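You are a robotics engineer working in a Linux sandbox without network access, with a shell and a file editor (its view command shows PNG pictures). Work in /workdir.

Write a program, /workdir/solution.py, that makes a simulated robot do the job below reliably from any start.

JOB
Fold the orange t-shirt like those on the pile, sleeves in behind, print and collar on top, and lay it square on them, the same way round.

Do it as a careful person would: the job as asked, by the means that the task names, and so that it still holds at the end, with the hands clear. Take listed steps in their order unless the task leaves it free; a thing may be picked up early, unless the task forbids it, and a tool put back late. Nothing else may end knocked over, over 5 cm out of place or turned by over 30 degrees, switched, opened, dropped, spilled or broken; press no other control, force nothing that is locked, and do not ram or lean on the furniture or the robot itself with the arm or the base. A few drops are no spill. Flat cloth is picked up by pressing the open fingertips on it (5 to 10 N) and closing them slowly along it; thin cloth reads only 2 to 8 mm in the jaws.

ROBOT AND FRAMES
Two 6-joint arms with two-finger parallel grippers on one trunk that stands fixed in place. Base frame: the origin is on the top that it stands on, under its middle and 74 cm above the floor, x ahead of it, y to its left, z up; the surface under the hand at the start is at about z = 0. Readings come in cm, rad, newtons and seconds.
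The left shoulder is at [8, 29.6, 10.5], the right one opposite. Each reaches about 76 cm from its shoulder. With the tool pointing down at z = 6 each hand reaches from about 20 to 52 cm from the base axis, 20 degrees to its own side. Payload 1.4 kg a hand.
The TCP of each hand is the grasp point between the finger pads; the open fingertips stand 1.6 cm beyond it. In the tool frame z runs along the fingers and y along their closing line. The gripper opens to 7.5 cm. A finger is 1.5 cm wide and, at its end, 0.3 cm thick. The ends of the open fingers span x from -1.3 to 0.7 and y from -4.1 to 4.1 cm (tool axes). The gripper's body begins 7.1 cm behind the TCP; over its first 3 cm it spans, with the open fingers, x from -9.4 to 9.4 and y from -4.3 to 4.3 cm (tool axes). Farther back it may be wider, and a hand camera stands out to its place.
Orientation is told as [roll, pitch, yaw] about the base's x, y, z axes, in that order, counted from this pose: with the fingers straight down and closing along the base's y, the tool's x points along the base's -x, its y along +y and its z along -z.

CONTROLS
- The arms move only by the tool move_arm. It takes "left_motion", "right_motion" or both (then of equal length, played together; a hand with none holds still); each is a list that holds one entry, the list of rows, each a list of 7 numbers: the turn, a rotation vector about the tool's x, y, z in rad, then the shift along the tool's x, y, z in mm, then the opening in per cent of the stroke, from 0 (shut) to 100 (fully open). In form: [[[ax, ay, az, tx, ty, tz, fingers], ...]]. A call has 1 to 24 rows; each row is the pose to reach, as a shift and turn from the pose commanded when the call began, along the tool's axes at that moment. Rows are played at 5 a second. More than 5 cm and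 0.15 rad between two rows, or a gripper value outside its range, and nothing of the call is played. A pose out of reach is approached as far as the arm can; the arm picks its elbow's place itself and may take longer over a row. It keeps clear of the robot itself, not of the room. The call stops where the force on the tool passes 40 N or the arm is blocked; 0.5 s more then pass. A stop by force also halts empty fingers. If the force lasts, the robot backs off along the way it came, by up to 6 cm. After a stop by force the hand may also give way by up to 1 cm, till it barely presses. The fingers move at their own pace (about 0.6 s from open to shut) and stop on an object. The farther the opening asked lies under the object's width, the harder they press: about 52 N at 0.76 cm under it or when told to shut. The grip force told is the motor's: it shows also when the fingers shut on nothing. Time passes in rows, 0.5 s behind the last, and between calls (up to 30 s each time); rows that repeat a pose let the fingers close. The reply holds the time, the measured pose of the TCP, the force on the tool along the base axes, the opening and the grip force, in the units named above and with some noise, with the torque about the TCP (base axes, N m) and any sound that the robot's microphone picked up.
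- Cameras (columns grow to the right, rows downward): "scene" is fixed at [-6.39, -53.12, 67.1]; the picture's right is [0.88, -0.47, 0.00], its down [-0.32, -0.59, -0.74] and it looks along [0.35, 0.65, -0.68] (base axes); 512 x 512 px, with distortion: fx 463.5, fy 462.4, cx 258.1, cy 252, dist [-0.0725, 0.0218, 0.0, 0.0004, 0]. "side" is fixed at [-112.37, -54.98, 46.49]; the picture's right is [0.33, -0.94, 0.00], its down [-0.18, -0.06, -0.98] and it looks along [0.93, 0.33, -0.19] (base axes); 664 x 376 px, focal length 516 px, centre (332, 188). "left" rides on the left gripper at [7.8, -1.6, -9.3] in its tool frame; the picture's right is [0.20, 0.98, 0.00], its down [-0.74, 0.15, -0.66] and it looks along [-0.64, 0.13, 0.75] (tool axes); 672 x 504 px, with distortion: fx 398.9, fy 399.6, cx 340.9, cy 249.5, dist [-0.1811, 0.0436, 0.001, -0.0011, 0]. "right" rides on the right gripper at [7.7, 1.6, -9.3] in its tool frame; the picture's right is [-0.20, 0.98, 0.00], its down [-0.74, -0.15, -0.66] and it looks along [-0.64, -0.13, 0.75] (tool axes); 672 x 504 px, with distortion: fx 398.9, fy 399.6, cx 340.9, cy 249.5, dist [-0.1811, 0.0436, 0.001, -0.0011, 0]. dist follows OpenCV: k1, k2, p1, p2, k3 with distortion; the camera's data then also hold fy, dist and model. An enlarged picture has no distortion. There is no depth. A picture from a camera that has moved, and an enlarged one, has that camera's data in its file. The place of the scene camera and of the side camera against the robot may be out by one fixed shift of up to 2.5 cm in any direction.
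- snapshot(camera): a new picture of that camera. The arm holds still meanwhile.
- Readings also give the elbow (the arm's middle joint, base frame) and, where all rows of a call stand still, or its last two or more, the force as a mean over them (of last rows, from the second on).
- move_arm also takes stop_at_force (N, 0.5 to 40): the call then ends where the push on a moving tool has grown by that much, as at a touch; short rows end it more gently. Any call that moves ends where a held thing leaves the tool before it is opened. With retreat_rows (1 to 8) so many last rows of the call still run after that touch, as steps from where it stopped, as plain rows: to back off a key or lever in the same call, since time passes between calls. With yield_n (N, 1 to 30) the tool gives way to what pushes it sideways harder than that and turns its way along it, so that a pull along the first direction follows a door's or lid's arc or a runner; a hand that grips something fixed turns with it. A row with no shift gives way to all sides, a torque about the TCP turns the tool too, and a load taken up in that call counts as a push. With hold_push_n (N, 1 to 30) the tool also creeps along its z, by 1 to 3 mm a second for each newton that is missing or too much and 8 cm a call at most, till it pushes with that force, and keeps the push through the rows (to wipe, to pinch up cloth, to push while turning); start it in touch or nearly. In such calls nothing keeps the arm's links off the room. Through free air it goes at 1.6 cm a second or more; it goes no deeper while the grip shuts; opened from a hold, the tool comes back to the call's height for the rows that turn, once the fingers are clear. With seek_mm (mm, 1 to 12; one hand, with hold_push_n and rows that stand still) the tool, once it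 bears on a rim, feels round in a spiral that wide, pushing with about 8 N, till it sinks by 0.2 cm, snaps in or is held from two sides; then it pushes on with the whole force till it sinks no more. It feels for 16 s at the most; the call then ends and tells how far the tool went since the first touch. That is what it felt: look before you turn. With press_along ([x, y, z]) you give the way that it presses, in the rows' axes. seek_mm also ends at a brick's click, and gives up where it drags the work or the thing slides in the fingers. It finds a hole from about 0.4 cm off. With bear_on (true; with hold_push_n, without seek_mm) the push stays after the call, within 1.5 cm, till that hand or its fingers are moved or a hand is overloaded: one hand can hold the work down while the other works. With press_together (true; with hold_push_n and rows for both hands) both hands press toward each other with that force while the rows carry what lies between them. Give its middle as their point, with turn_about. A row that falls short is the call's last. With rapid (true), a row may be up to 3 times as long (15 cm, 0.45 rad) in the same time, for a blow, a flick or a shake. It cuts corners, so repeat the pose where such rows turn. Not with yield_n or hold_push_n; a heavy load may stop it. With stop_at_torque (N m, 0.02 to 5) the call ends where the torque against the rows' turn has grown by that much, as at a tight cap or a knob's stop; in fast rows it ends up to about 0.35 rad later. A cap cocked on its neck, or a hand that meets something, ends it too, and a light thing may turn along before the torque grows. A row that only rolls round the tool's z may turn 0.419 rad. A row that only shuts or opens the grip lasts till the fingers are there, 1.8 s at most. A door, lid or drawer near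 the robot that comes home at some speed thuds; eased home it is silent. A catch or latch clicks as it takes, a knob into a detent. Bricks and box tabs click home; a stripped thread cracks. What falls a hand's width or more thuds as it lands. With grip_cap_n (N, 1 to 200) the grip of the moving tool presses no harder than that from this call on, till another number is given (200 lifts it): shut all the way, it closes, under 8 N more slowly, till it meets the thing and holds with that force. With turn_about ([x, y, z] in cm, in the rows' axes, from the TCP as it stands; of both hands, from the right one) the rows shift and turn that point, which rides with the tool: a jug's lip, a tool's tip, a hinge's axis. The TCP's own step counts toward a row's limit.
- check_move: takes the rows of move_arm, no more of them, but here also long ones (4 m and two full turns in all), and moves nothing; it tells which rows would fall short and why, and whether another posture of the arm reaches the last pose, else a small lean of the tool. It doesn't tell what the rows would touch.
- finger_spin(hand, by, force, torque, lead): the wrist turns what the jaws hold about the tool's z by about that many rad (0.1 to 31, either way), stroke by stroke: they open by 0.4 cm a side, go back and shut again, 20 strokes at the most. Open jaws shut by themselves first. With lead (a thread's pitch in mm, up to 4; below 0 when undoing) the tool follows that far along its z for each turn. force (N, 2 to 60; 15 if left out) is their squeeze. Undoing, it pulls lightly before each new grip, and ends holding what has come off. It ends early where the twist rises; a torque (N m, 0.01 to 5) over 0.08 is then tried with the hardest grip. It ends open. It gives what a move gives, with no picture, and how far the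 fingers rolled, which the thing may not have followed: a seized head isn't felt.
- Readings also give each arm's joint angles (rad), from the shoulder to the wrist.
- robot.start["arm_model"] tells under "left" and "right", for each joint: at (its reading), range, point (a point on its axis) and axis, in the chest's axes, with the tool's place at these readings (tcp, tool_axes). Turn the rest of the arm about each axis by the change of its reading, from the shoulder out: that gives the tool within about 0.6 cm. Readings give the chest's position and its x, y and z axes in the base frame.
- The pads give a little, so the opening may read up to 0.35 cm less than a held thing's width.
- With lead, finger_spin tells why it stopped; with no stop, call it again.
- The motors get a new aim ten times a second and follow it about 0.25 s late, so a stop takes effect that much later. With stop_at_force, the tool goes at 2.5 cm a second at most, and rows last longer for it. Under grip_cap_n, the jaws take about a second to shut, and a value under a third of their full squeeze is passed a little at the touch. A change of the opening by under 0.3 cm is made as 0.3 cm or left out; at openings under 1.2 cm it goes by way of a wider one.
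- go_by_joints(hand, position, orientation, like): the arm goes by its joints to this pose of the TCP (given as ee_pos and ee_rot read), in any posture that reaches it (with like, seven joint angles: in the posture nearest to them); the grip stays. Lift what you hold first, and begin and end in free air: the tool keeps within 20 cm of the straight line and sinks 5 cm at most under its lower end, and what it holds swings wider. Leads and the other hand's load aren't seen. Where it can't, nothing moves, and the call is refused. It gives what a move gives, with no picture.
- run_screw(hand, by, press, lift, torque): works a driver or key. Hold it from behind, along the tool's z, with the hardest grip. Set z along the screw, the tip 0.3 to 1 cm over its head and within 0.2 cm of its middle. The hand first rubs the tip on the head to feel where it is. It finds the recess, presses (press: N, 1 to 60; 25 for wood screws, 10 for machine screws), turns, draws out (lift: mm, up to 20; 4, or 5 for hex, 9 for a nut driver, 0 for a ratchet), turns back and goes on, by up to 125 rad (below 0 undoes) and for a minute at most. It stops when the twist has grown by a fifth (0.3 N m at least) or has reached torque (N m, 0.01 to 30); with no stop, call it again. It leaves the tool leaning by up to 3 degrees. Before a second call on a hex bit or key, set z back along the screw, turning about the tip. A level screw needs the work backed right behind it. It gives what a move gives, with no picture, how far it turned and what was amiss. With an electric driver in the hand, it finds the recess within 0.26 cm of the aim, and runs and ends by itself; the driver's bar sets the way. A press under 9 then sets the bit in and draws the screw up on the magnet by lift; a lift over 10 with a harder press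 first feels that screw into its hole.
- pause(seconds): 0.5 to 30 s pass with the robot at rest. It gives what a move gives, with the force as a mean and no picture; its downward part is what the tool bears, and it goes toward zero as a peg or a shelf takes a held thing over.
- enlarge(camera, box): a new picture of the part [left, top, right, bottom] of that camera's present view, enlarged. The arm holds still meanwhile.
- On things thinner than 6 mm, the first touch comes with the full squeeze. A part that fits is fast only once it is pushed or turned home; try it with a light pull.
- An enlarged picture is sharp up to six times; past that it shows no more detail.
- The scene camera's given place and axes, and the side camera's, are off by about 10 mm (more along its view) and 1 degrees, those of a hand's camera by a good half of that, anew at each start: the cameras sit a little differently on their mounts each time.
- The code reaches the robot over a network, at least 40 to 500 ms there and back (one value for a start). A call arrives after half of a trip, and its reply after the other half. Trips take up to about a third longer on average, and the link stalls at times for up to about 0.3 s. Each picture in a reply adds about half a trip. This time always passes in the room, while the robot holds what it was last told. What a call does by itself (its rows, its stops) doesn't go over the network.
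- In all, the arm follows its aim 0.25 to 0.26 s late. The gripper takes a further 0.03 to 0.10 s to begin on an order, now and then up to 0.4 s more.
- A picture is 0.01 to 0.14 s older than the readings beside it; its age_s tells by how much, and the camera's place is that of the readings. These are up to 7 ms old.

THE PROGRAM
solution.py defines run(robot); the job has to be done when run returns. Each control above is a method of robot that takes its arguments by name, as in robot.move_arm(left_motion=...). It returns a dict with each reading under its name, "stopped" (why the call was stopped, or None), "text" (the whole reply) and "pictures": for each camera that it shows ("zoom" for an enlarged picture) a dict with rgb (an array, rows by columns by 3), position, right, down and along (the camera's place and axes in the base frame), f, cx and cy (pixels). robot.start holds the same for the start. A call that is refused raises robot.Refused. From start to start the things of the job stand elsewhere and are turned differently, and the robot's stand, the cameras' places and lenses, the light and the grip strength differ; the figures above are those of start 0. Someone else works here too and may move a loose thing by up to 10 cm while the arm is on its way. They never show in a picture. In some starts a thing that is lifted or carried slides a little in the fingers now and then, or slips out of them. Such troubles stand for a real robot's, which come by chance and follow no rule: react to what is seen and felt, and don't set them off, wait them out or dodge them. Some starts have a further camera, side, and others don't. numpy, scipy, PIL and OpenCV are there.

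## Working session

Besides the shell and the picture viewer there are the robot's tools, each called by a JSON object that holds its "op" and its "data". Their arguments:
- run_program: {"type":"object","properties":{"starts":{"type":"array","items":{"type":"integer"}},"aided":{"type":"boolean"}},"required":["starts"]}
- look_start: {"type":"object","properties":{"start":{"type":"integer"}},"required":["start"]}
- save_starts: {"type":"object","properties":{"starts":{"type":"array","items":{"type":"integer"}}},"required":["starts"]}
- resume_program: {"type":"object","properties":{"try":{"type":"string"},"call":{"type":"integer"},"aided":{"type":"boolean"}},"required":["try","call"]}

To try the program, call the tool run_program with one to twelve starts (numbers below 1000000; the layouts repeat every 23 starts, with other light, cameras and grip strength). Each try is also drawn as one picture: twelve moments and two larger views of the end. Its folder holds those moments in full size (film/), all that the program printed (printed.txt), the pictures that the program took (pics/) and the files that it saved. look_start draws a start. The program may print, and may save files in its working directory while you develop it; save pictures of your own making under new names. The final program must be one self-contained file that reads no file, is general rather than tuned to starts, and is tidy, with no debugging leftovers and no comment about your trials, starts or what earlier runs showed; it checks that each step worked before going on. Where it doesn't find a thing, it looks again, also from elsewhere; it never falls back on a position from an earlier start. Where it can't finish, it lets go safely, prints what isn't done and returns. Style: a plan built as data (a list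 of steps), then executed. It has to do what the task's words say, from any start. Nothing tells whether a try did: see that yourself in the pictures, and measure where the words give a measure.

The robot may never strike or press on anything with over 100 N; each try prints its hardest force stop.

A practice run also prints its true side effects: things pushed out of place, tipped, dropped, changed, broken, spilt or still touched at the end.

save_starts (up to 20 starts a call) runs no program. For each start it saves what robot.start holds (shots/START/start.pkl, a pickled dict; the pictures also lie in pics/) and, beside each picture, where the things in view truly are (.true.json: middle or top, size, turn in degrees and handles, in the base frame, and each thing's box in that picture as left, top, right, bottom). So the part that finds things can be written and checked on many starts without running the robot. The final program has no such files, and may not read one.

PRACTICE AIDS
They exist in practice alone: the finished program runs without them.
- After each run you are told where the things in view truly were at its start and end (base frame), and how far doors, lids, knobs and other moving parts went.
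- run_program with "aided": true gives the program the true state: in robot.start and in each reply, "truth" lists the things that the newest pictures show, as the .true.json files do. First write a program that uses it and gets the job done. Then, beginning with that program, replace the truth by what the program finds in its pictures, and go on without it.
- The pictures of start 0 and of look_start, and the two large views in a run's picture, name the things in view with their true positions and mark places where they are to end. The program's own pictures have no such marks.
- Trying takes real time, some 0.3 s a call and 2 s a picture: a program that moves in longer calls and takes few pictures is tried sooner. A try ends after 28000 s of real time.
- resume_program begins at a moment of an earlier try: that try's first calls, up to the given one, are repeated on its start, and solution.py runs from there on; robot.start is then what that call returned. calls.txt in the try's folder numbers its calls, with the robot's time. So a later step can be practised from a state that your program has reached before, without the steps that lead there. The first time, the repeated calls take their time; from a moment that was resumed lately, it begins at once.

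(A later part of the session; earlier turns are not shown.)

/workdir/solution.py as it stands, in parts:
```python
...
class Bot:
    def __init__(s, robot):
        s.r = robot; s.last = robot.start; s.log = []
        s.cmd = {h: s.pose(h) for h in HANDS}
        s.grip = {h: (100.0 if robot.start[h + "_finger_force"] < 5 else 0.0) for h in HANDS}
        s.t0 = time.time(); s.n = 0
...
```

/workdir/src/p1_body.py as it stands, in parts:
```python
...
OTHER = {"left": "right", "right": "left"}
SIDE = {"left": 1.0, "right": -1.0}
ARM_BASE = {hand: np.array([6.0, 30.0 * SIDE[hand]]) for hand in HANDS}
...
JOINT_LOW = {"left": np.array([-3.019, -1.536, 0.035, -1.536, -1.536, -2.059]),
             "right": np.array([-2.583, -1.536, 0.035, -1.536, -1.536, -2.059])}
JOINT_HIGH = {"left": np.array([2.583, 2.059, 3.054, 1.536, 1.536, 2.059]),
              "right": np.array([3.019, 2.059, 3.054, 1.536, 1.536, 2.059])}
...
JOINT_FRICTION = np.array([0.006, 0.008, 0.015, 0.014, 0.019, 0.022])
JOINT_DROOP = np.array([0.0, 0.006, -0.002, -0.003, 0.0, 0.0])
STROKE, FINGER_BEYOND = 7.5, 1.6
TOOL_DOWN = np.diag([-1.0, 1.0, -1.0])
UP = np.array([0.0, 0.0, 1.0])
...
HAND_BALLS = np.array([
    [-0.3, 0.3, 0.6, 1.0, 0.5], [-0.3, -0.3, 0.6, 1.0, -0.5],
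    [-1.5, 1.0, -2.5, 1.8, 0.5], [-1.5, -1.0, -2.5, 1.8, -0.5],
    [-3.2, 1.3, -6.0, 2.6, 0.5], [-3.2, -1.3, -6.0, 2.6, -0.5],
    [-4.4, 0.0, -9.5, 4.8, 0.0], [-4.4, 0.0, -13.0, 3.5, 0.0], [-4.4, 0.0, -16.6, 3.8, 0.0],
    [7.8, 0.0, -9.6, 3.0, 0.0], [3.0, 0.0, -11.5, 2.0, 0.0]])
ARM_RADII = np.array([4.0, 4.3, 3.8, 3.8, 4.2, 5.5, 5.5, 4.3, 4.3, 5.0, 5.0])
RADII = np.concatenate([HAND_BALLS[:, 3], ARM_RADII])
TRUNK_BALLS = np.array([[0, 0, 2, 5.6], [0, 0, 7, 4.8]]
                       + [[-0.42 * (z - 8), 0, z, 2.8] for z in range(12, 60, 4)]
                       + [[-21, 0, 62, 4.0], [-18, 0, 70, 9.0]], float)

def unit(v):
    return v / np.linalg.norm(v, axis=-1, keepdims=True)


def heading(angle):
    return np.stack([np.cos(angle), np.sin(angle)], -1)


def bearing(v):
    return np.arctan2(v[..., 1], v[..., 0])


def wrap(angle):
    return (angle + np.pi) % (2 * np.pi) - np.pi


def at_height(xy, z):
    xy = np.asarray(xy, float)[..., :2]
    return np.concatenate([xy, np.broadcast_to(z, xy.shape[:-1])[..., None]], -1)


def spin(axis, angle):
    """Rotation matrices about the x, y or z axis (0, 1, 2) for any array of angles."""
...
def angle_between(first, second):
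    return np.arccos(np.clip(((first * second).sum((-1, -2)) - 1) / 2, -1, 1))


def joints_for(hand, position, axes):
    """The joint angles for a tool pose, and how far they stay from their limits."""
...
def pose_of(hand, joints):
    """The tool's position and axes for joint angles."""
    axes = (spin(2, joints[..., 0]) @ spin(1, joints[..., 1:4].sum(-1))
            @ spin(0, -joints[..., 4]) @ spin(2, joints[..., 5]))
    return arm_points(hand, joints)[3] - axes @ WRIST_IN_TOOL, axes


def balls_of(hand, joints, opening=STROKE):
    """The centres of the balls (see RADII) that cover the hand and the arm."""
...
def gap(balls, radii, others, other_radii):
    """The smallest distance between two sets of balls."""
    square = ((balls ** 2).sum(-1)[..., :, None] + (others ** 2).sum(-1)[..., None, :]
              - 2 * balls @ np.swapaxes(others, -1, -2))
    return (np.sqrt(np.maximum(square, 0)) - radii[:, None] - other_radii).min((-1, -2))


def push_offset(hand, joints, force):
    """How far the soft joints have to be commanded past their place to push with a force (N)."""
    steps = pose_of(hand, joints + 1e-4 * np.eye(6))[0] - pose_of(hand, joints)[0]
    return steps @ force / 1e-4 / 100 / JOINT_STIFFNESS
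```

View /workdir/v/a.png

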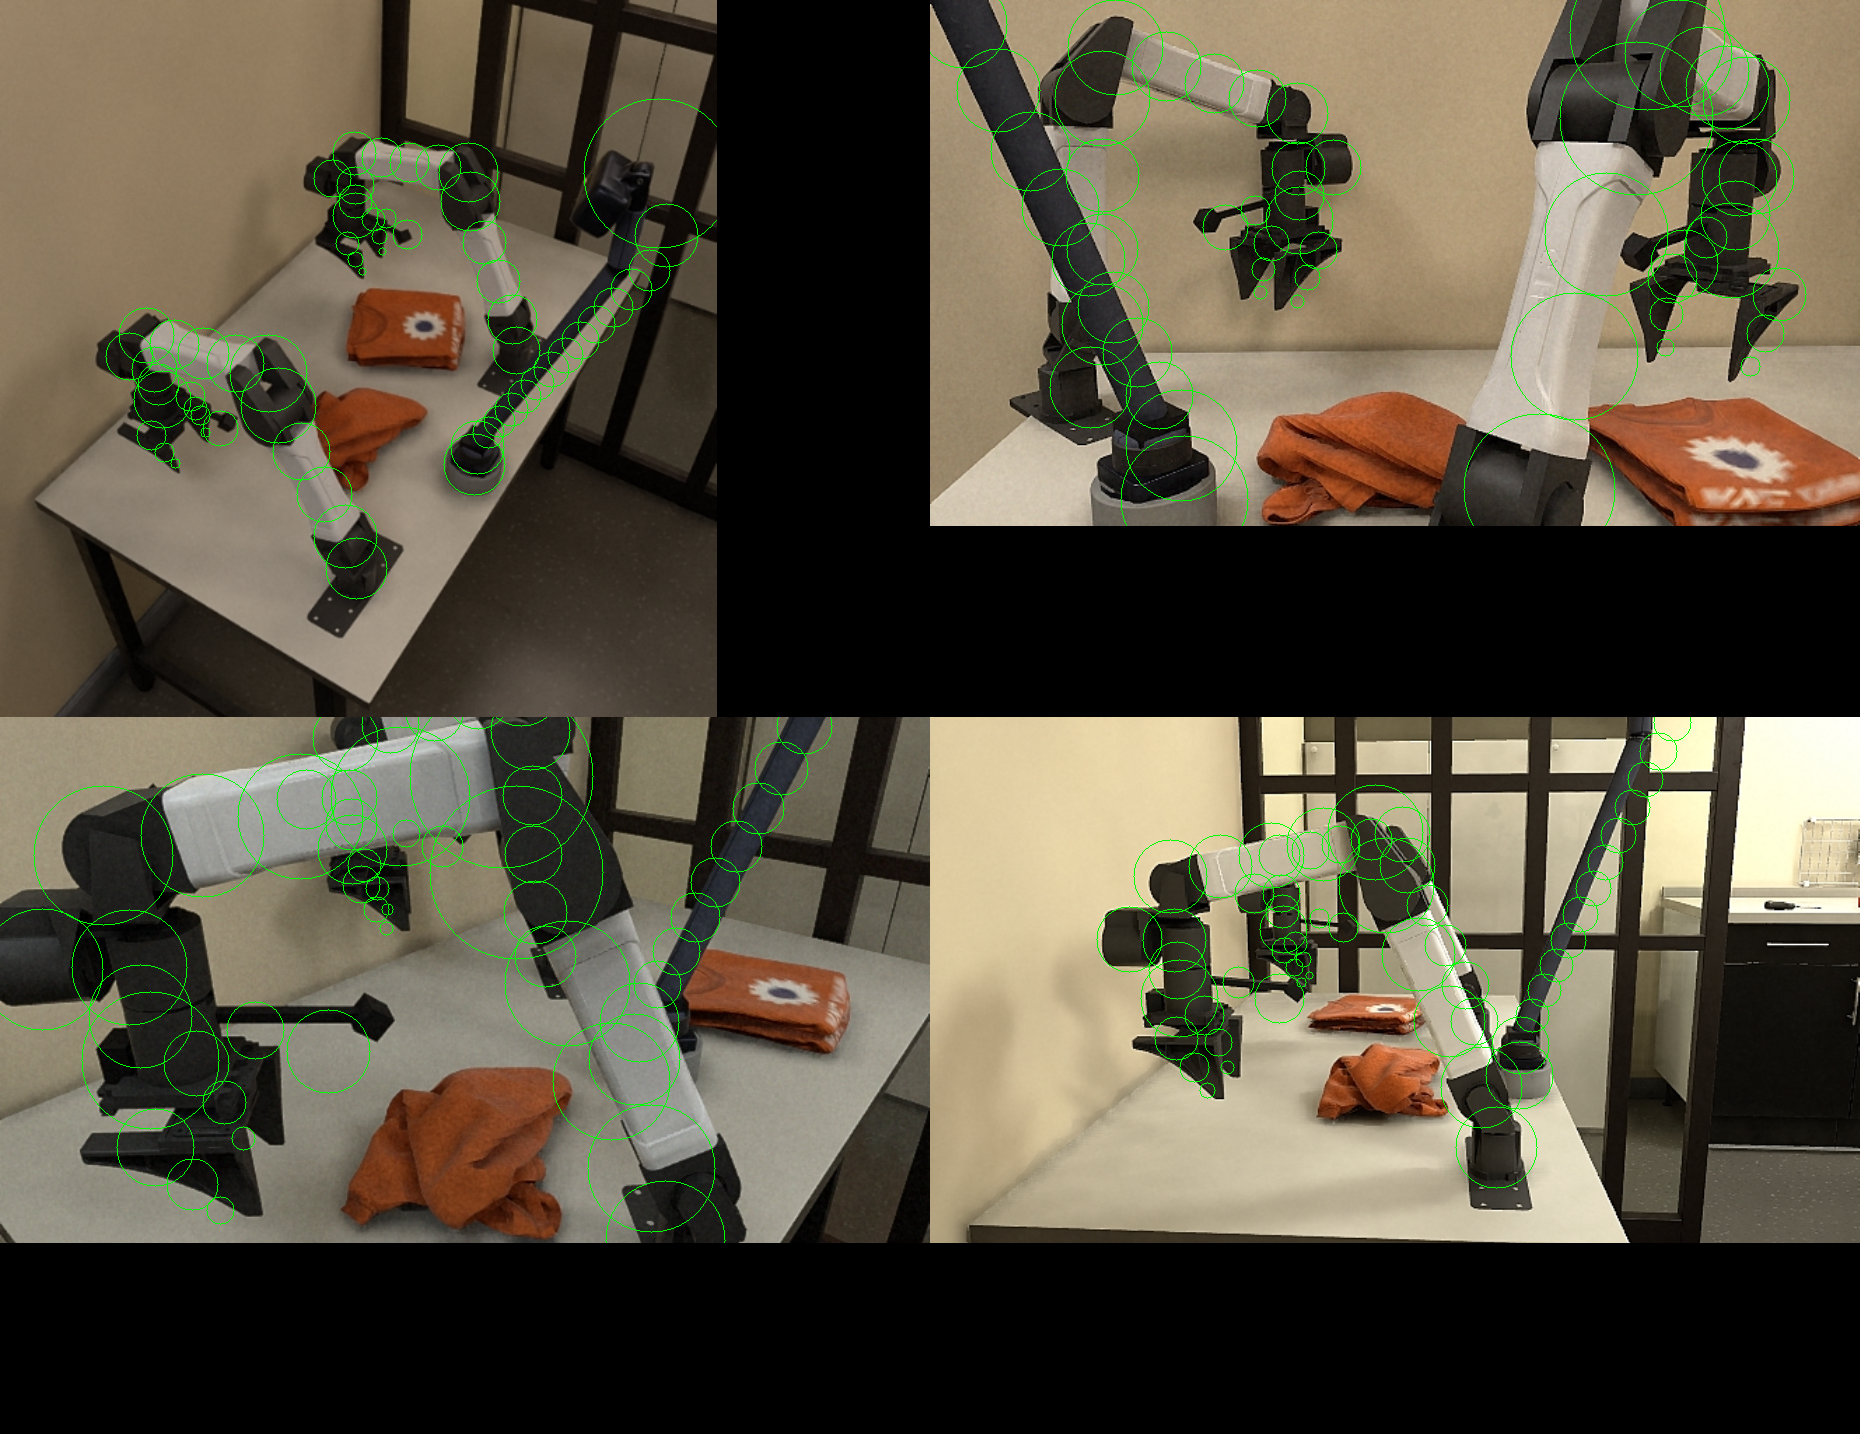

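```bash
cd /workdir; python3 - <<'E'
s=open('src/p1_body.py').read()
s=s.replace("""    [7.8, 0.0, -9.6, 3.0, 0.0], [3.0, 0.0, -11.5, 2.0, 0.0]])""","""    [-7.8, 1.3, -7.8, 2.0, 0.5], [-7.8, -1.3, -7.8, 2.0, -0.5],
    [8.8, 0.0, -10.6, 3.4, 0.0], [3.0, 0.0, -11.3, 2.0, 0.0]])""")
s=s.replace("-0.42 * (z - 8)","-0.37 * (z - 8)").replace("[[-21, 0, 62, 4.0], [-18, 0, 70, 9.0]]","[[-19, 0, 62, 4.0], [-15, 0, 70, 8.0]]")
open('src/p1_body.py','w').write(s)
E
cat > src/p2_motion.py <<'E'


# ---------------------------------------------------------------- moving

class Failure(Exception):
    """A step did not work."""


class Room:
    """What the arms have to keep clear of: the table, the wall and the pile."""

    def __init__(self):
        self.walls = []
        self.edges = []
        self.pile = None

    def wall_distance(self, points):
        distance = np.full(np.shape(points)[:-1], 99.0)
        for normal, offset in self.walls:
            distance = np.minimum(distance, offset - points[..., :2] @ normal)
        return distance

    def crowding(self, balls, floor=None):
        """By how many cm an arm comes nearer to things than it should."""
        hand, fingers = slice(0, len(HAND_BALLS)), 4
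        heights = balls[..., 2] - RADII
        near = [2.5 - (self.wall_distance(balls) - RADII)[..., :-2].min(-1),
                1.5 - gap(balls[..., :-3, :], RADII[:-3], TRUNK_BALLS[:, :3], TRUNK_BALLS[:, 3]),
                0.7 - gap(balls[..., hand, :], RADII[hand], balls[..., -5:, :], RADII[-5:]),
                1.5 - heights[..., fingers:-1].min(-1)]
        if floor is not None:
            near.append(floor - heights[..., hand].min(-1))
        return sum(np.maximum(value, 0) for value in near)


def arms_crowding(balls, others):
    return np.maximum(2.0 - gap(balls, RADII, others, RADII), 0)


TRAVEL_WEIGHTS = np.array([1.5, 1.2, 1.0, 0.8, 0.8, 0.7])
WRIST_CHOICES = np.array([
    spin(1, np.pi - np.radians(pitch)) @ spin(0, np.radians(swing)) @ spin(2, np.radians(roll))
    for pitch in range(-40, 150, 8) for swing in range(-72, 73, 12) for roll in range(-120, 121, 12)])


class Arms:
    """Plans the arms' ways in joint angles and plays them as rows."""

    def __init__(self, robot, room):
        self.robot, self.room = robot, room
        self.reading = robot.start
        self.random = np.random.default_rng(0)
        self.command, self.joints, self.lead, self.bias = {}, {}, {}, {}
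        self.opening = {hand: self.width(hand) if self.reading[hand + "_finger_force"] < 5 else 0.0
                        for hand in HANDS}
        for hand in HANDS:
            self.take_over(hand)

    def width(self, hand):
        return self.reading[hand + "_width"]

    def measured(self, hand):
        turn = Rotation.from_euler("xyz", self.reading[hand + "_ee_rot"]).as_matrix()
        return np.array(self.reading[hand + "_ee_pos"]), turn @ TOOL_DOWN

    def measured_joints(self, hand):
        return joints_for(hand, *self.measured(hand))[0]

    def pose(self, hand):
        return pose_of(hand, self.joints[hand])

    def balls(self, hand):
        return balls_of(hand, self.joints[hand], self.opening[hand])

    def take_over(self, hand):
        """Go on from the measured pose, as the robot does at the start and after a stop."""
        self.command[hand] = self.measured(hand)
        self.joints[hand] = self.measured_joints(hand)
        self.lead[hand], self.bias[hand] = np.zeros(6), np.zeros(6)

    def play(self, ways, speed=20.0, openings=None, rest=0, rows=1):
        """Go through lists of joint angles together, at most at `speed` cm/s."""
        openings = openings or {}
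        legs = max([len(way) for way in ways.values()] + [1])
        ways = {hand: np.array([self.joints[hand]] + list(ways.get(hand, [self.joints[hand]] * legs)))
                for hand in HANDS if hand in ways or hand in openings}
        fine = np.linspace(0, legs, 12 * legs + 1)

        def between(way, places):
            return np.stack([np.interp(places, np.arange(legs + 1), angles) for angles in way.T], -1)

        effort = np.full(len(fine) - 1, 1e-6)
        for hand, way in ways.items():
            positions, axes = pose_of(hand, between(way, fine))
            effort = np.maximum.reduce([effort,
                                        np.linalg.norm(np.diff(positions, axis=0), axis=1) * 5 / speed,
                                        angle_between(axes[1:], axes[:-1]) / np.clip(speed / 110, 0.1, 0.3)])
        clock = np.concatenate([[0], np.cumsum(effort)])
        count = max(int(np.ceil(clock[-1])), rows)
        places = np.interp(np.linspace(0, clock[-1], count + 1)[1:], clock, fine)
        places = np.concatenate([places, [legs] * rest])
        shares = np.minimum(np.arange(1, count + rest + 1) / count, 1)
        self.send({hand: between(way, places) for hand, way in ways.items()},
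                  {hand: self.opening[hand] + shares * (openings.get(hand, self.opening[hand])
                                                        - self.opening[hand]) for hand in ways})

    def send(self, joint_rows, opening_rows):
        """Play rows of joint angles, each aimed ahead by what the joints' friction holds back."""
        for first in range(0, len(next(iter(joint_rows.values()))), 24):
            motions, rapid = {}, False
            for hand in joint_rows:
                origin, frame = self.command[hand]
                rows = []
                for joints, opening in zip(joint_rows[hand][first:first + 24],
                                           opening_rows[hand][first:first + 24]):
                    self.lead[hand] = np.clip(self.lead[hand] + 1.5 * (joints - self.joints[hand]),
                                              -JOINT_FRICTION, JOINT_FRICTION)
                    aim = np.clip(joints + self.lead[hand] + self.bias[hand] + JOINT_DROOP,
                                  JOINT_LOW[hand] + 0.02, JOINT_HIGH[hand] - 0.02)
                    position, axes = pose_of(hand, aim)
                    rapid |= bool(np.linalg.norm(position - self.command[hand][0]) > 4.8
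                                  or angle_between(axes, self.command[hand][1]) > 0.145)
                    self.joints[hand], self.opening[hand] = joints, float(opening)
                    self.command[hand] = position, axes
                    rows.append([*Rotation.from_matrix(frame.T @ axes).as_rotvec().tolist(),
                                 *(10 * frame.T @ (position - origin)).tolist(),
                                 float(np.clip(100 * opening / STROKE, 0, 100))])
                motions[hand + "_motion"] = [rows]
            self.reading = self.robot.move_arm(**motions, **({"rapid": True} if rapid else {}))
            if self.reading["stopped"] or "out of reach" in self.reading["text"]:
                for hand in joint_rows:
                    self.take_over(hand)
                raise Failure(self.reading["stopped"] or "a pose was out of reach")

    def trim(self, hands, tolerance=0.3):
        """Take out what the soft joints have stayed short of their aim."""
        hands = [hand for hand in hands
                 if np.linalg.norm(self.measured(hand)[0] - self.pose(hand)[0]) > tolerance]
        for hand in hands:
            error = np.clip(self.joints[hand] - self.measured_joints(hand), -0.08, 0.08)
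            self.bias[hand] = self.bias[hand] + error
            self.lead[hand] = np.where(error * np.sign(self.lead[hand]) < -0.006,
                                       -0.4 * self.lead[hand], self.lead[hand])
        if hands:
            self.play({hand: [self.joints[hand]] for hand in hands})

    def travel(self, goals, openings=None, floor=9.0, speed=28.0):
        """Move empty hands to joint angles by a way that clears the room and the other arm."""
        share = np.linspace(0, 1, 15)[1:, None]
        choices = {}
        for hand in HANDS:
            start = self.joints[hand]
            if hand not in goals:
                choices[hand] = [(0.0, None, self.balls(hand))]
                continue
            self.bias[hand] = np.zeros(6)
            bulge = self.random.normal(size=(160, 1, 6)) * np.linspace(0, 0.6, 160)[:, None, None]
            ways = start + share * (goals[hand] - start) + bulge * np.sin(np.pi * share) ** 0.7
            ways[:, -1] = goals[hand]
            ways = np.clip(ways, JOINT_LOW[hand] + [0.04, 0.04, 0.5, 0.04, 0.04, 0.04], JOINT_HIGH[hand] - 0.04)
            ways[:, -1] = goals[hand]
            balls = balls_of(hand, ways)
            ends = [balls_of(hand, joints)[:2].mean(0) for joints in (start, goals[hand])]
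            tips = balls[..., :2, :].mean(-2)
            low = np.minimum.reduce([end[2] - 2.0 + 0.7 * np.linalg.norm((tips - end)[..., :2], axis=-1)
                                     for end in ends])
            steps = np.diff(ways, axis=1, prepend=np.broadcast_to(start, (len(ways), 1, 6)))
            cost = (np.linalg.norm(steps * TRAVEL_WEIGHTS, axis=-1).sum(-1)
                    + self.room.crowding(balls, np.minimum(floor, low)).sum(-1))
            choices[hand] = [(cost[i], ways[i], balls[i])
                             for i in np.argsort(cost)[:10 if len(goals) == 2 else 100]]
        left, right = min(itertools.product(choices["left"], choices["right"]),
                          key=lambda pair: pair[0][0] + pair[1][0] + arms_crowding(pair[0][2], pair[1][2]).sum())
        if len(goals) == 2 and arms_crowding(left[2], right[2])[:-1].max() > 1.0:
            first = min(HANDS, key=lambda hand: -gap(balls_of(hand, goals[hand]), RADII,
                                                     self.balls(OTHER[hand]), RADII))
            for hand in (first, OTHER[first]):
                self.travel({hand: goals[hand]}, {hand: openings[hand]} if openings else None, floor, speed)
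            return
        self.play({hand: way for hand, (_, way, _) in zip(HANDS, (left, right)) if hand in goals},
                  speed, openings)

    def postures(self, hand, position, wish, keep=120):
        """Joint angles that put the TCP at a position, with their cost against a wished-for turn."""
        choices = np.concatenate([[wish], spin(2, bearing(position[:2] - ARM_BASE[hand])) @ WRIST_CHOICES,
                                  Rotation.from_rotvec(self.random.normal(size=(150, 3)) * 0.12).as_matrix() @ wish])
        joints, slack = joints_for(hand, position, choices)
        joints, choices = joints[slack > 0.05], choices[slack > 0.05]
        if not len(joints):
            raise Failure(f"the {hand} hand does not reach {position.round()}")
        change = choices @ wish.T
        twist = np.arctan2(change[:, 1, 0] - change[:, 0, 1], change[:, 0, 0] + change[:, 1, 1])
        cost = angle_between(choices, wish) ** 2 + 0.7 * twist ** 2
        best = np.argsort(cost)[:3 * keep]
        crowding = self.room.crowding(balls_of(hand, joints[best], self.opening[hand]))
        if (crowding == 0).sum() < keep / 4:
            best = np.argsort(cost)[:20 * keep]
            crowding = self.room.crowding(balls_of(hand, joints[best], self.opening[hand]))
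        cost = cost[best] + 1.5 * crowding
        order = np.argsort(cost)[:keep]
        return joints[best[order]], cost[order]

    def route(self, paths, starts=None):
        """Joint angles along paths of (position, wished-for axes), and how crowded they get."""
        starts = starts or self.joints
        points = {hand: [pose_of(hand, starts[hand])] + list(path) for hand, path in paths.items()}
        stages = {hand: [] for hand in paths}
        for leg in range(len(next(iter(paths.values())))):
            count = int(max(np.linalg.norm(way[leg + 1][0] - way[leg][0]) for way in points.values()) / 9) + 1
            for hand, way in points.items():
                (here, axes), (there, wish) = way[leg], way[leg + 1]
                turn = Rotation.from_matrix(axes.T @ wish).as_rotvec()
                stages[hand] += [self.postures(hand, here + (there - here) * share,
                                               axes @ Rotation.from_rotvec(turn * share).as_matrix())
                                 for share in np.arange(1, count + 1) / count]
        ways = {}
        for hand in list(paths) + list(paths)[:len(paths) - 1]:
            other = OTHER[hand]
            previous, total, links = starts[hand][None], np.zeros(1), []
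            for index, (joints, cost) in enumerate(stages[hand]):
                if other in ways or other not in paths:
                    others = balls_of(other, ways[other][index], 0.0) if other in ways else self.balls(other)
                    cost = cost + 1.5 * arms_crowding(balls_of(hand, joints, self.opening[hand]), others)
                sums = total + 2.0 * (((joints[:, None] - previous) * TRAVEL_WEIGHTS) ** 2).sum(-1)
                links.append(sums.argmin(1))
                previous, total = joints, sums.min(1) + cost
            choice, way = total.argmin(), []
            for (joints, _), link in zip(stages[hand][::-1], links[::-1]):
                way.append(joints[choice])
                choice = link[choice]
            ways[hand] = np.array(way[::-1])
        balls = {hand: balls_of(hand, ways[hand], 0.0) if hand in ways else self.balls(hand) for hand in HANDS}
        crowding = max([self.room.crowding(balls[hand]).max() for hand in ways]
                       + [arms_crowding(balls["left"], balls["right"]).max()])
        return ways, crowding

    def carry(self, paths, speed=20.0, **options):
        """Move the TCPs along straight legs, the tools turned as near to the wishes as they can be."""
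        ways, crowding = self.route(paths)
        if crowding > 2.5:
            raise Failure("there is no room for the arms on that way")
        self.play(ways, speed, **options)

    def pinch_postures(self, hand, point, closing, slack=0.3, height=0.0):
        """Joint angles that set both fingertips down at a point, closing along a bearing."""
        turns, leans = np.meshgrid(np.linspace(-slack, slack, 2 * int(slack / 0.15) + 1),
                                   np.radians(np.arange(-48, 49, 6)))
        turns, leans = np.tile(turns.ravel(), 2), np.tile(leans.ravel(), 2)
        yaws = closing + turns + np.repeat([-np.pi / 2, np.pi / 2], len(turns) // 2)
        axes = spin(2, yaws) @ spin(1, leans) @ TOOL_DOWN
        positions = at_height(point, height) - FINGER_BEYOND * axes[:, :, 2]
        joints, room = joints_for(hand, positions, axes)
        above, room_above = joints_for(hand, positions + 4.0 * UP, axes)
        good = (room > 0.08) & (room_above > 0.03)
        joints, above = joints[good], above[good]
        cost = (2.0 * leans[good] ** 2 + 0.4 * (turns[good] / max(slack, 0.1)) ** 2 + 0.05 * joints[:, 5] ** 2
                + 1.5 * self.room.crowding(balls_of(hand, joints, 5.0)))
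        order = np.argsort(cost)[:25]
        return joints[order], above[order], cost[order]
E
cat > src/p3_see.py <<'E'


# ---------------------------------------------------------------- cameras

def gripper_outline(hand):
    """Where the open gripper stands in its camera's picture, in units of the focal length."""
    outline = np.array([[-0.30, -0.23], [-0.19, -0.21], [-0.31, 0.46], [0.13, 0.40], [0.19, -0.11],
                        [0.33, -0.13], [0.72, 0.36], [0.86, 0.70], [0.86, 1.3], [-0.90, 1.3],
                        [-0.95, 0.33], [-0.50, -0.03]])
    return outline * [SIDE[hand], 1.0]


def inside(polygon, points):
    """Which of the points lie in a polygon."""
    result = np.zeros(points.shape[:-1], bool)
    x, y = points[..., 0], points[..., 1]
    for (x0, y0), (x1, y1) in zip(polygon, np.roll(polygon, 1, 0)):
        if y0 != y1:
            result ^= ((y0 > y) != (y1 > y)) & (x < x0 + (y - y0) * (x1 - x0) / (y1 - y0))
    return result


class Eyes:
    """Points the hands' cameras and takes pictures."""

    def __init__(self, robot, arms):
        self.robot, self.arms = robot, arms
        self.mount, self.stations = {}, {}
        random = np.random.default_rng(1)
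        for hand in HANDS:
            picture = robot.start["pictures"][hand]
            position, axes = arms.measured(hand)
            self.mount[hand] = (axes.T @ (np.array(picture["position"]) - position),
                                axes.T @ np.stack([picture["right"], picture["down"], picture["along"]], 1))
            joints = random.uniform([-2.5, -0.7, 0.6, 0.2, -1.3, -1.98], [2.5, 0.9, 2.4, 1.47, 1.3, 1.98], (150000, 6))
            joints[:, 0] -= 0.45 * SIDE[hand]
            place, frame = self.camera_at(hand, joints)
            good = (frame[:, 2, 2] < -0.6) & (pose_of(hand, joints)[0][:, 2] > 13)
            self.stations[hand] = joints[good], place[good], frame[good]

    def camera_at(self, hand, joints):
        position, axes = pose_of(hand, joints)
        return position + axes @ self.mount[hand][0], axes @ self.mount[hand][1]

    def station(self, hand, points, distance, avoid=None):
        """Joint angles from which a hand's camera sees points steeply and past its own fingers."""
        joints, place, frame = self.stations[hand]
        toward = points.mean(0) - place
        ray = unit(toward)
        cost = (4.0 * (1 + ray[:, 2]) + (np.linalg.norm(toward, axis=1) / distance - 1) ** 2
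                + 0.1 * np.linalg.norm((joints - self.arms.joints[hand]) * TRAVEL_WEIGHTS, axis=1)
                + 9.0 * ((ray * frame[:, :, 2]).sum(1) < 0.88))
        best = np.argsort(cost)[:1500]
        joints, place, frame, cost = joints[best], place[best], frame[best], cost[best]
        seen = (points - place[:, None]) @ frame
        seen = seen[..., :2] / np.maximum(seen[..., 2:], 1e-3)
        hidden = inside(gripper_outline(hand), seen) | (np.abs(seen) > [0.9, 0.63]).any(-1)
        balls = balls_of(hand, joints)
        cost += 4.0 * hidden.mean(1) + self.arms.room.crowding(balls)
        if avoid is not None:
            cost += avoid(balls)
        return joints[cost.argmin()]

    def overlook(self, centre, radius):
        """Pictures of a round part of the table from both hands, each from its own side."""
        ring = heading(np.arange(12) * np.pi / 6)
        points = at_height(centre + radius * np.concatenate([ring, 0.5 * ring]), 0.0)
        goals = {}
        for hand in HANDS:
            def avoid(balls):
                return 0.3 * np.maximum(3.0 - (SIDE[hand] * (balls[..., 1] - 0.5 * centre[1]) - RADII).min(-1), 0)
            goals[hand] = self.station(hand, points, 50.0, avoid)
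        self.arms.travel(goals, dict.fromkeys(HANDS, STROKE))
        return [self.robot.snapshot(camera=hand)["pictures"][hand] for hand in HANDS]
E
cat > src/dev.py <<'E'


# ---- development only
import os, pickle, time, traceback
class Spy:
    def __init__(s, robot):
        s.r = robot; s.start = robot.start; s.Refused = robot.Refused; s.log = []; s.t0 = time.time(); s.f = open("dev.txt", "w", buffering=1); s.tag = ""
        s.truth = None; s.keep("start", {}, robot.start)
    def keep(s, name, k, r):
        r2 = dict(r); r2["pictures"] = {c: {**p, "rgb": None} for c, p in (r.get("pictures") or {}).items()}
        for c, p in (r.get("pictures") or {}).items():
            if name in ("start", "snapshot", "enlarge"): r2["pictures"][c]["png"] = cv2.imencode(".png", np.ascontiguousarray(p["rgb"]), [cv2.IMWRITE_PNG_COMPRESSION, 1])[1]
        with open("log.pkl", "ab") as f: pickle.dump((name, k, r2, s.tag), f)
        s.log.append(0)
        for t in r.get("truth") or []:
            if "neck" in t: s.truth = t
    def say(s, *a): print(*a, file=s.f)
    def __getattr__(s, name):
        def call(**k):
            r = getattr(s.r, name)(**k); s.keep(name, k, r)
            f = lambda v: "(%.1f,%.1f,%.1f)" % tuple(v)
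            line = f"#{len(s.log)-1} {s.tag} {name[:4]} real={time.time()-s.t0:.0f}"
            if "t" in r: line += f" t={r['t']:.1f}"
            for h in HANDS:
                if h + "_motion" in k:
                    e = np.array(r[h+'_ee_pos']) - s.arms.pose(h)[0]
                    line += f" {h[0].upper()}{len(k[h+'_motion'][0])}{f(r[h+'_ee_pos'])} e{f(e)} F{f(r[h+'_force'])} w{r[h+'_width']}"
            s.say(line, r["stopped"] or "", *[l for l in r["text"].split("\n") if "out of reach" in l or "sound" in l or "heard" in l])
            return r
        return call
    def tr(s):
        t = s.truth
        if t: s.say("   T", " ".join("(%.0f,%.0f,%.0f)" % tuple(v) for v in t["own_corners"] + [t["neck"]]), t["lies_open"], t["top_z"])
START = int(os.getcwd().split("start")[-1].split("_")[0]) if "start" in os.getcwd() else int(os.environ.get("START", 2))
E
cat > src/e3.py <<'E'

def pinch(arms, grips, opening=5.0, force=6.0):
    """grips: hand -> (point, closing, slack)"""
    opts = {h: arms.pinch_postures(h, np.array(g[0][:2]), g[1], g[2]) for h, g in grips.items()}
    if len(grips) == 2:
        c = opts["left"][2][:, None] + opts["right"][2] + 1.5 * arms_crowding(balls_of("left", opts["left"][0], opening)[:, None], balls_of("right", opts["right"][0], opening)[None])
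        pick = dict(zip(HANDS, np.unravel_index(c.argmin(), c.shape))); arms.robot.say("pair cost", c.min())
    else: pick = dict.fromkeys(grips, 0)
    down = {h: opts[h][0][i] for h, i in pick.items()}; above = {h: opts[h][1][i] for h, i in pick.items()}
    high = {}
    for h in grips:
        p, R = pose_of(h, above[h]); j, c = arms.postures(h, p + 5 * UP, R); high[h] = j[np.argmin(c + ((j - above[h]) ** 2).sum(1))]
    arms.travel(high, dict.fromkeys(grips, opening))
    arms.play({h: [above[h]] for h in grips})
    for h in grips:
        arms.robot.snapshot(camera=h)
    arms.play({h: [down[h], down[h] + push_offset(h, down[h], -force * UP)] for h in grips}, 8.0, rest=2)
    arms.robot.say("   mean", [arms.reading.get(h + "_mean force") for h in grips])
    arms.play({}, openings=dict.fromkeys(grips, 0.0), rows=6)
    for h in grips: arms.robot.snapshot(camera=h)
    return {h: pose_of(h, down[h]) for h in grips}
def release(arms, hands, op=3.5):
    arms.play({}, openings=dict.fromkeys(hands, op), rows=1)
    arms.carry({h: [(arms.pose(h)[0] + 8 * UP, arms.pose(h)[1])] for h in hands})
def shake(arms, hands, d, n=3):
    rows = {}
    for h in hands:
        p, R = arms.pose(h); q = arms.joints[h]
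        J = (pose_of(h, q + 1e-4 * np.eye(6))[0] - p).T / 1e-4
        dq = np.zeros(6); dq[:3] = np.linalg.solve(J[:, :3], d)
        rows[h] = np.array([q + dq, q - dq] * n + [q])
    arms.send(rows, {h: np.zeros(len(rows[h])) for h in hands})
def lay2(arms, held, span, style, height=54):
    line = bearing(held["left"][0] - held["right"][0])
    W = {h: spin(2, wrap(np.pi / 2 - line)) @ held[h][1] for h in HANDS}
    P = lambda pts, sp=span: {h: [(np.array([x, SIDE[h] * sp / 2, z], float), W[h]) for x, z in pts] for h in HANDS}
    sp0 = min(span, np.linalg.norm(held["left"][0] - held["right"][0]))
    path = P([(34, 30)], (sp0 + span) / 2)
    far = style != "out"
    x0 = 48 if style == "in" else 28 if style == "fling" else 16
    arms.carry({h: [(held[h][0] + 8 * UP, held[h][1])] + path[h] + P([(x0, height)])[h] for h in HANDS}, 25)
    arms.robot.tr()
    shake(arms, HANDS, np.array([3.0, 0, 4.5]))
    arms.robot.tr(); arms.robot.snapshot(camera="scene"); arms.robot.snapshot(camera="side")
    if style == "in": arms.carry(P([(50, 40), (22, 10), (13, 4)]), 20)
    if style == "out": arms.carry(P([(16, 36), (44, 10), (52, 4)]), 20)
    if style == "fling": arms.carry(P([(50, height), (48, 36), (30, 12), (13, 5)]), 60)
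    release(arms, HANDS)
def run(robot):
    r = Spy(robot); room = Room(); room.walls = [(np.array([1.0, 0]), 61.0)]
    arms = r.arms = Arms(r, room); eyes = Eyes(r, arms)
    try: go(r, arms, eyes)
    except Exception: r.say(traceback.format_exc()); print("failed")
def go(r, arms, eyes):
    k = START // 23; first, style = k % 3, ["in", "out", "fling", "in"][k // 3 % 4]
    r.say("variant", first, style)
    r.tag = "cal"; rng = np.random.default_rng(k)
    for i in range(10):
        goals = {}
        for h in HANDS:
            c = np.array([[18, 0], [12, -12], [12, 12], [15, -35 if h == "right" else 20]][rng.integers(4)]) + rng.normal(size=2) * 3
            j, place, frame = eyes.stations[h]; ray = unit(at_height(c, 0) - place)
            ok = np.flatnonzero(((ray * frame[:, :, 2]).sum(1) > 0.95) & ((ray * frame[:, :, 1]).sum(1) < 0)); ok = rng.choice(ok, 300)
            B = balls_of(h, j[ok]); c = arms.room.crowding(B) + np.maximum(3 - (SIDE[h] * B[..., 1] - RADII).min(-1), 0)
            goals[h] = j[ok[c.argmin()]]
        arms.travel(goals)
        for h in HANDS: r.snapshot(camera=h)
    def look():
        r.tag = "look"; eyes.overlook(np.array([33.0, 0]), 26); r.snapshot(camera="scene"); r.tr(); r.tag = "work"
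        t = r.truth; return np.array(t["own_corners"] + [t["neck"]])[:, :2], np.array(t["centre"][:2])
    def grip(p, c, slack=0.6):
        d = unit(c - p); return (p + 1.0 * d, bearing(d), slack)
    def pair(a, b, c):
        if a[1] < b[1]: a, b = b, a
        return pinch(arms, {"left": grip(a, c, 0.9), "right": grip(b, c, 0.9)})
    K, c = look()
    if first == 0:
        held = pinch(arms, {"right": grip(K[4], c, 1.5), "left": grip(K[2], c, 1.5)}, 6.0)
        lay2(arms, held, 24, style)
    else:
        held = pinch(arms, {"left": grip(K[4 if first == 1 else 2], c, 1.5)}, 6.0); p, R = held["left"]
        arms.travel({"right": np.array([0, -0.3, 1.8, 1.2, 0, 0.])})
        arms.carry({"left": [(p + 10 * UP, R), (np.array([32, -15, 58.]), R)]}, 25); r.tr()
        shake(arms, ["left"], np.array([3.0, 0, 4.5])); r.tr(); r.snapshot(camera="scene"); r.snapshot(camera="side")
        arms.carry({"left": [(np.array([32, -18, 44.]), R), (np.array([32, 25, 5.]), R)]}, 22)
        release(arms, ["left"])
    for it in range(2):
        K, c = look()
        if it == 1 and np.linalg.norm(K[2] - K[3]) > 36 and r.truth["lies_open"] > 0.6:
            ax = unit(K[4] - (K[0] + K[1]) / 2); sd = np.array([-ax[1], ax[0]]); sd *= np.sign(sd[1])
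            held = pinch(arms, {h: (K[4] + SIDE[h] * 14 * sd - 3 * ax, bearing(ax), 0.3) for h in HANDS}); lay2(arms, held, 29, style)
        elif np.linalg.norm(K[2] - K[3]) > 14: lay2(arms, pair(K[2], K[3], c), 48, style)
        elif np.linalg.norm(K[0] - K[1]) > 14: lay2(arms, pair(K[0], K[1], c), 33, style)
        else: lay2(arms, pair(K[2 + np.argmax(np.linalg.norm(K[2:4] - c, axis=1))], K[4], c), 24, style)
    look()
E
cat > fake.py <<'E'
# kinematic stand-in robot for dry runs
import pickle,numpy as np,copy,json
from scipy.spatial.transform import Rotation as Rot
import solution as S
class Fake:
    class Refused(Exception): pass
    def __init__(s,start):
        s.start=pickle.load(open(f'/workdir/shots/{start}/start.pkl','rb'))
        s.start['truth']=json.load(open(f'/workdir/shots/{start}/pics/000_scene.true.json'))['things']
        s.st=copy.copy(s.start); s.c={h:(np.array(s.st[h+'_ee_pos']),Rot.from_euler('xyz',s.st[h+'_ee_rot']).as_matrix()@S.TOOL_DOWN) for h in S.HANDS}
    def move_arm(s,**k):
        m=3 if k.get('rapid') else 1
        for h in S.HANDS:
            if h+'_motion' in k:
                p,R=q0=s.c[h]
                for i,r in enumerate(k[h+'_motion'][0]):
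                    q=(p+R@np.array(r[3:6])/10,R@Rot.from_rotvec(r[:3]).as_matrix())
                    if S.joints_for(h,*q)[1]<-0.02: print('!!!! unreachable',h,i,q[0],S.joints_for(h,*q))
                    if np.linalg.norm(q[0]-q0[0])>5*m or S.angle_between(q[1],q0[1])>0.15*m: print('!!!! too long',np.linalg.norm(q[0]-q0[0]),S.angle_between(q[1],q0[1]))
                    q0=q
                s.c[h]=q;n=i+1; s.st[h+'_width']=max(0.3,round(r[6]*.075,2))
                s.st[h+'_ee_pos']=list(q[0].round(2));s.st[h+'_ee_rot']=list(Rot.from_matrix(q[1]@S.TOOL_DOWN).as_euler('xyz'))
        s.st['t']+=n*.2+.5
        return copy.copy(s.st)
    def snapshot(s,camera): return {**s.st,'pictures':{camera:s.st['pictures'][camera]}}
    def pause(s,seconds): return s.st
E
cat src/p[123]*.py src/dev.py src/e3.py > solution.py; mkdir -p /tmp/dry; cd /tmp/dry; for st in 2 94 186; do rm -f log.pkl; START=$st python3 -c "
import fake,solution
solution.run(fake.Fake(2))"; grep -v "snap\|cal" dev.txt | cut -c1-110 | tail -4; done
```

```text
!!!! unreachable left 0 [50.82084552 12.1489725  58.14142071] (array([-0.39392275,  0.38278389,  0.34534205,  0.8589922 , -0.20599926,
        1.8660385 ]), np.float64(-0.034435605518563506))
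!!!! unreachable left 2 [50.82084552 12.1489725  58.14142071] (array([-0.39392275,  0.38278389,  0.34534205,  0.8589922 , -0.20599926,
        1.8660385 ]), np.float64(-0.034435605518563506))
!!!! unreachable left 4 [50.82084552 12.1489725  58.14142071] (array([-0.39392275,  0.38278389,  0.34534205,  0.8589922 , -0.20599926,
        1.8660385 ]), np.float64(-0.034435605518563506))
!!!! unreachable right 0 [ 51.03133822 -12.68712667  58.14144878] (array([ 0.35213662,  0.38277897,  0.34534754,  0.8589922 , -0.20599926,
        1.8660385 ]), np.float64(-0.0344350278676987))
!!!! unreachable right 2 [ 51.03133822 -12.68712667  58.14144878] (array([ 0.35213662,  0.38277897,  0.34534754,  0.8589922 , -0.20599926,
        1.8660385 ]), np.float64(-0.0344350278676987))
!!!! unreachable right 4 [ 51.03133822 -12.68712667  58.14144878] (array([ 0.35213662,  0.38277897,  0.34534754,  0.8589922 , -0.20599926,
        1.8660385 ]), np.float64(-0.0344350278676987))
!!!! unreachable right 0 [ 50.81777213 -24.04995102  58.21728612] (array([0.00919168, 0.32420827, 0.36103596, 0.76466851, 0.13689255,
       0.84782108]), np.float64(-0.03265991812391489))
!!!! unreachable right 2 [ 50.81777213 -24.04995102  58.21728612] (array([0.00919168, 0.32420827, 0.36103596, 0.76466851, 0.13689255,
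       0.84782108]), np.float64(-0.03265991812391489))
!!!! unreachable right 4 [ 50.81777213 -24.04995102  58.21728612] (array([0.00919168, 0.32420827, 0.36103596, 0.76466851, 0.13689255,
       0.84782108]), np.float64(-0.03265991812391489))
!!!! unreachable right 0 [ 50.81777606 -24.04995979  58.21730042] (array([0.00919168, 0.32420827, 0.36103596, 0.76466851, 0.13689125,
       0.84782524]), np.float64(-0.03265991812391389))
!!!! unreachable right 2 [ 50.81777606 -24.04995979  58.21730042] (array([0.00919168, 0.32420827, 0.36103596, 0.76466851, 0.13689125,
       0.84782524]), np.float64(-0.03265991812391389))
!!!! unreachable right 4 [ 50.81777606 -24.04995979  58.21730042] (array([0.00919168, 0.32420827, 0.36103596, 0.76466851, 0.13689125,
       0.84782524]), np.float64(-0.03265991812391389))
#86 work move real=3 t=89.3 L1(12.4,24.2,3.7) e(-0.6,0.2,-0.3) F(0.4,-0.6,-0.2) w3.5 R1(12.8,-23.6,3.6) e(-0.2
#87 work move real=3 t=91.0 L6(12.7,23.8,12.4) e(-0.3,-0.2,0.4) F(0.4,-0.6,-0.2) w3.5 R6(13.1,-23.8,12.5) e(0.
#88 look move real=3 t=94.1 L13(21.6,8.8,44.0) e(0.4,-0.2,0.7) F(0.4,-0.6,-0.2) w7.5 R13(26.4,-10.5,41.7) e(0.
   T (15,1,0) (21,-2,3) (10,7,0) (18,-10,0) (27,10,0) 0.2 8.0
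!!!! unreachable left 1 [13.28497408 23.63722315 49.16018326] (array([ 1.707382  , -1.00037055,  2.63869763,  4.04327738, -0.13668427,
       -1.21422106]), np.float64(-2.507277383907208))
!!!! too long 11.550855801777521 0.5832358521551589
!!!! too long 11.550855801777521 0.5832358521551589
!!!! unreachable left 3 [13.28497408 23.63722315 49.16018326] (array([ 1.707382  , -1.00037055,  2.63869763,  4.04327738, -0.13668427,
       -1.21422106]), np.float64(-2.507277383907208))
!!!! too long 11.550855801777521 0.5832358521551589
!!!! too long 11.550855801777521 0.5832358521551589
!!!! unreachable left 5 [13.28497408 23.63722315 49.16018326] (array([ 1.707382  , -1.00037055,  2.63869763,  4.04327738, -0.13668427,
       -1.21422106]), np.float64(-2.507277383907208))
!!!! too long 11.550855801777521 0.5832358521551589
!!!! unreachable right 1 [ 13.59294834 -23.76753709  49.06386313] (array([ 3.05293601, -1.00037434,  2.63869564,  4.0432791 , -0.17468427,
       -1.17022106]), np.float64(-2.5072790958259907))
!!!! unreachable right 3 [ 13.59294834 -23.76753709  49.06386313] (array([ 3.05293601, -1.00037434,  2.63869564,  4.0432791 , -0.17468427,
       -1.17022106]), np.float64(-2.5072790958259907))
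!!!! unreachable right 5 [ 13.59294834 -23.76753709  49.06386313] (array([ 3.05293601, -1.00037434,  2.63869564,  4.0432791 , -0.17468427,
       -1.17022106]), np.float64(-2.5072790958259907))
failed
  File "/workdir/solution.py", line 339, in postures
    raise Failure(f"the {hand} hand does not reach {position.round()}")
solution.Failure: the left hand does not reach [16. 24. 45.]

failed
                                                                                                            ~~
  File "numpy/random/_generator.pyx", line 869, in numpy.random._generator.Generator.choice
ValueError: a cannot be empty unless no samples are taken
```

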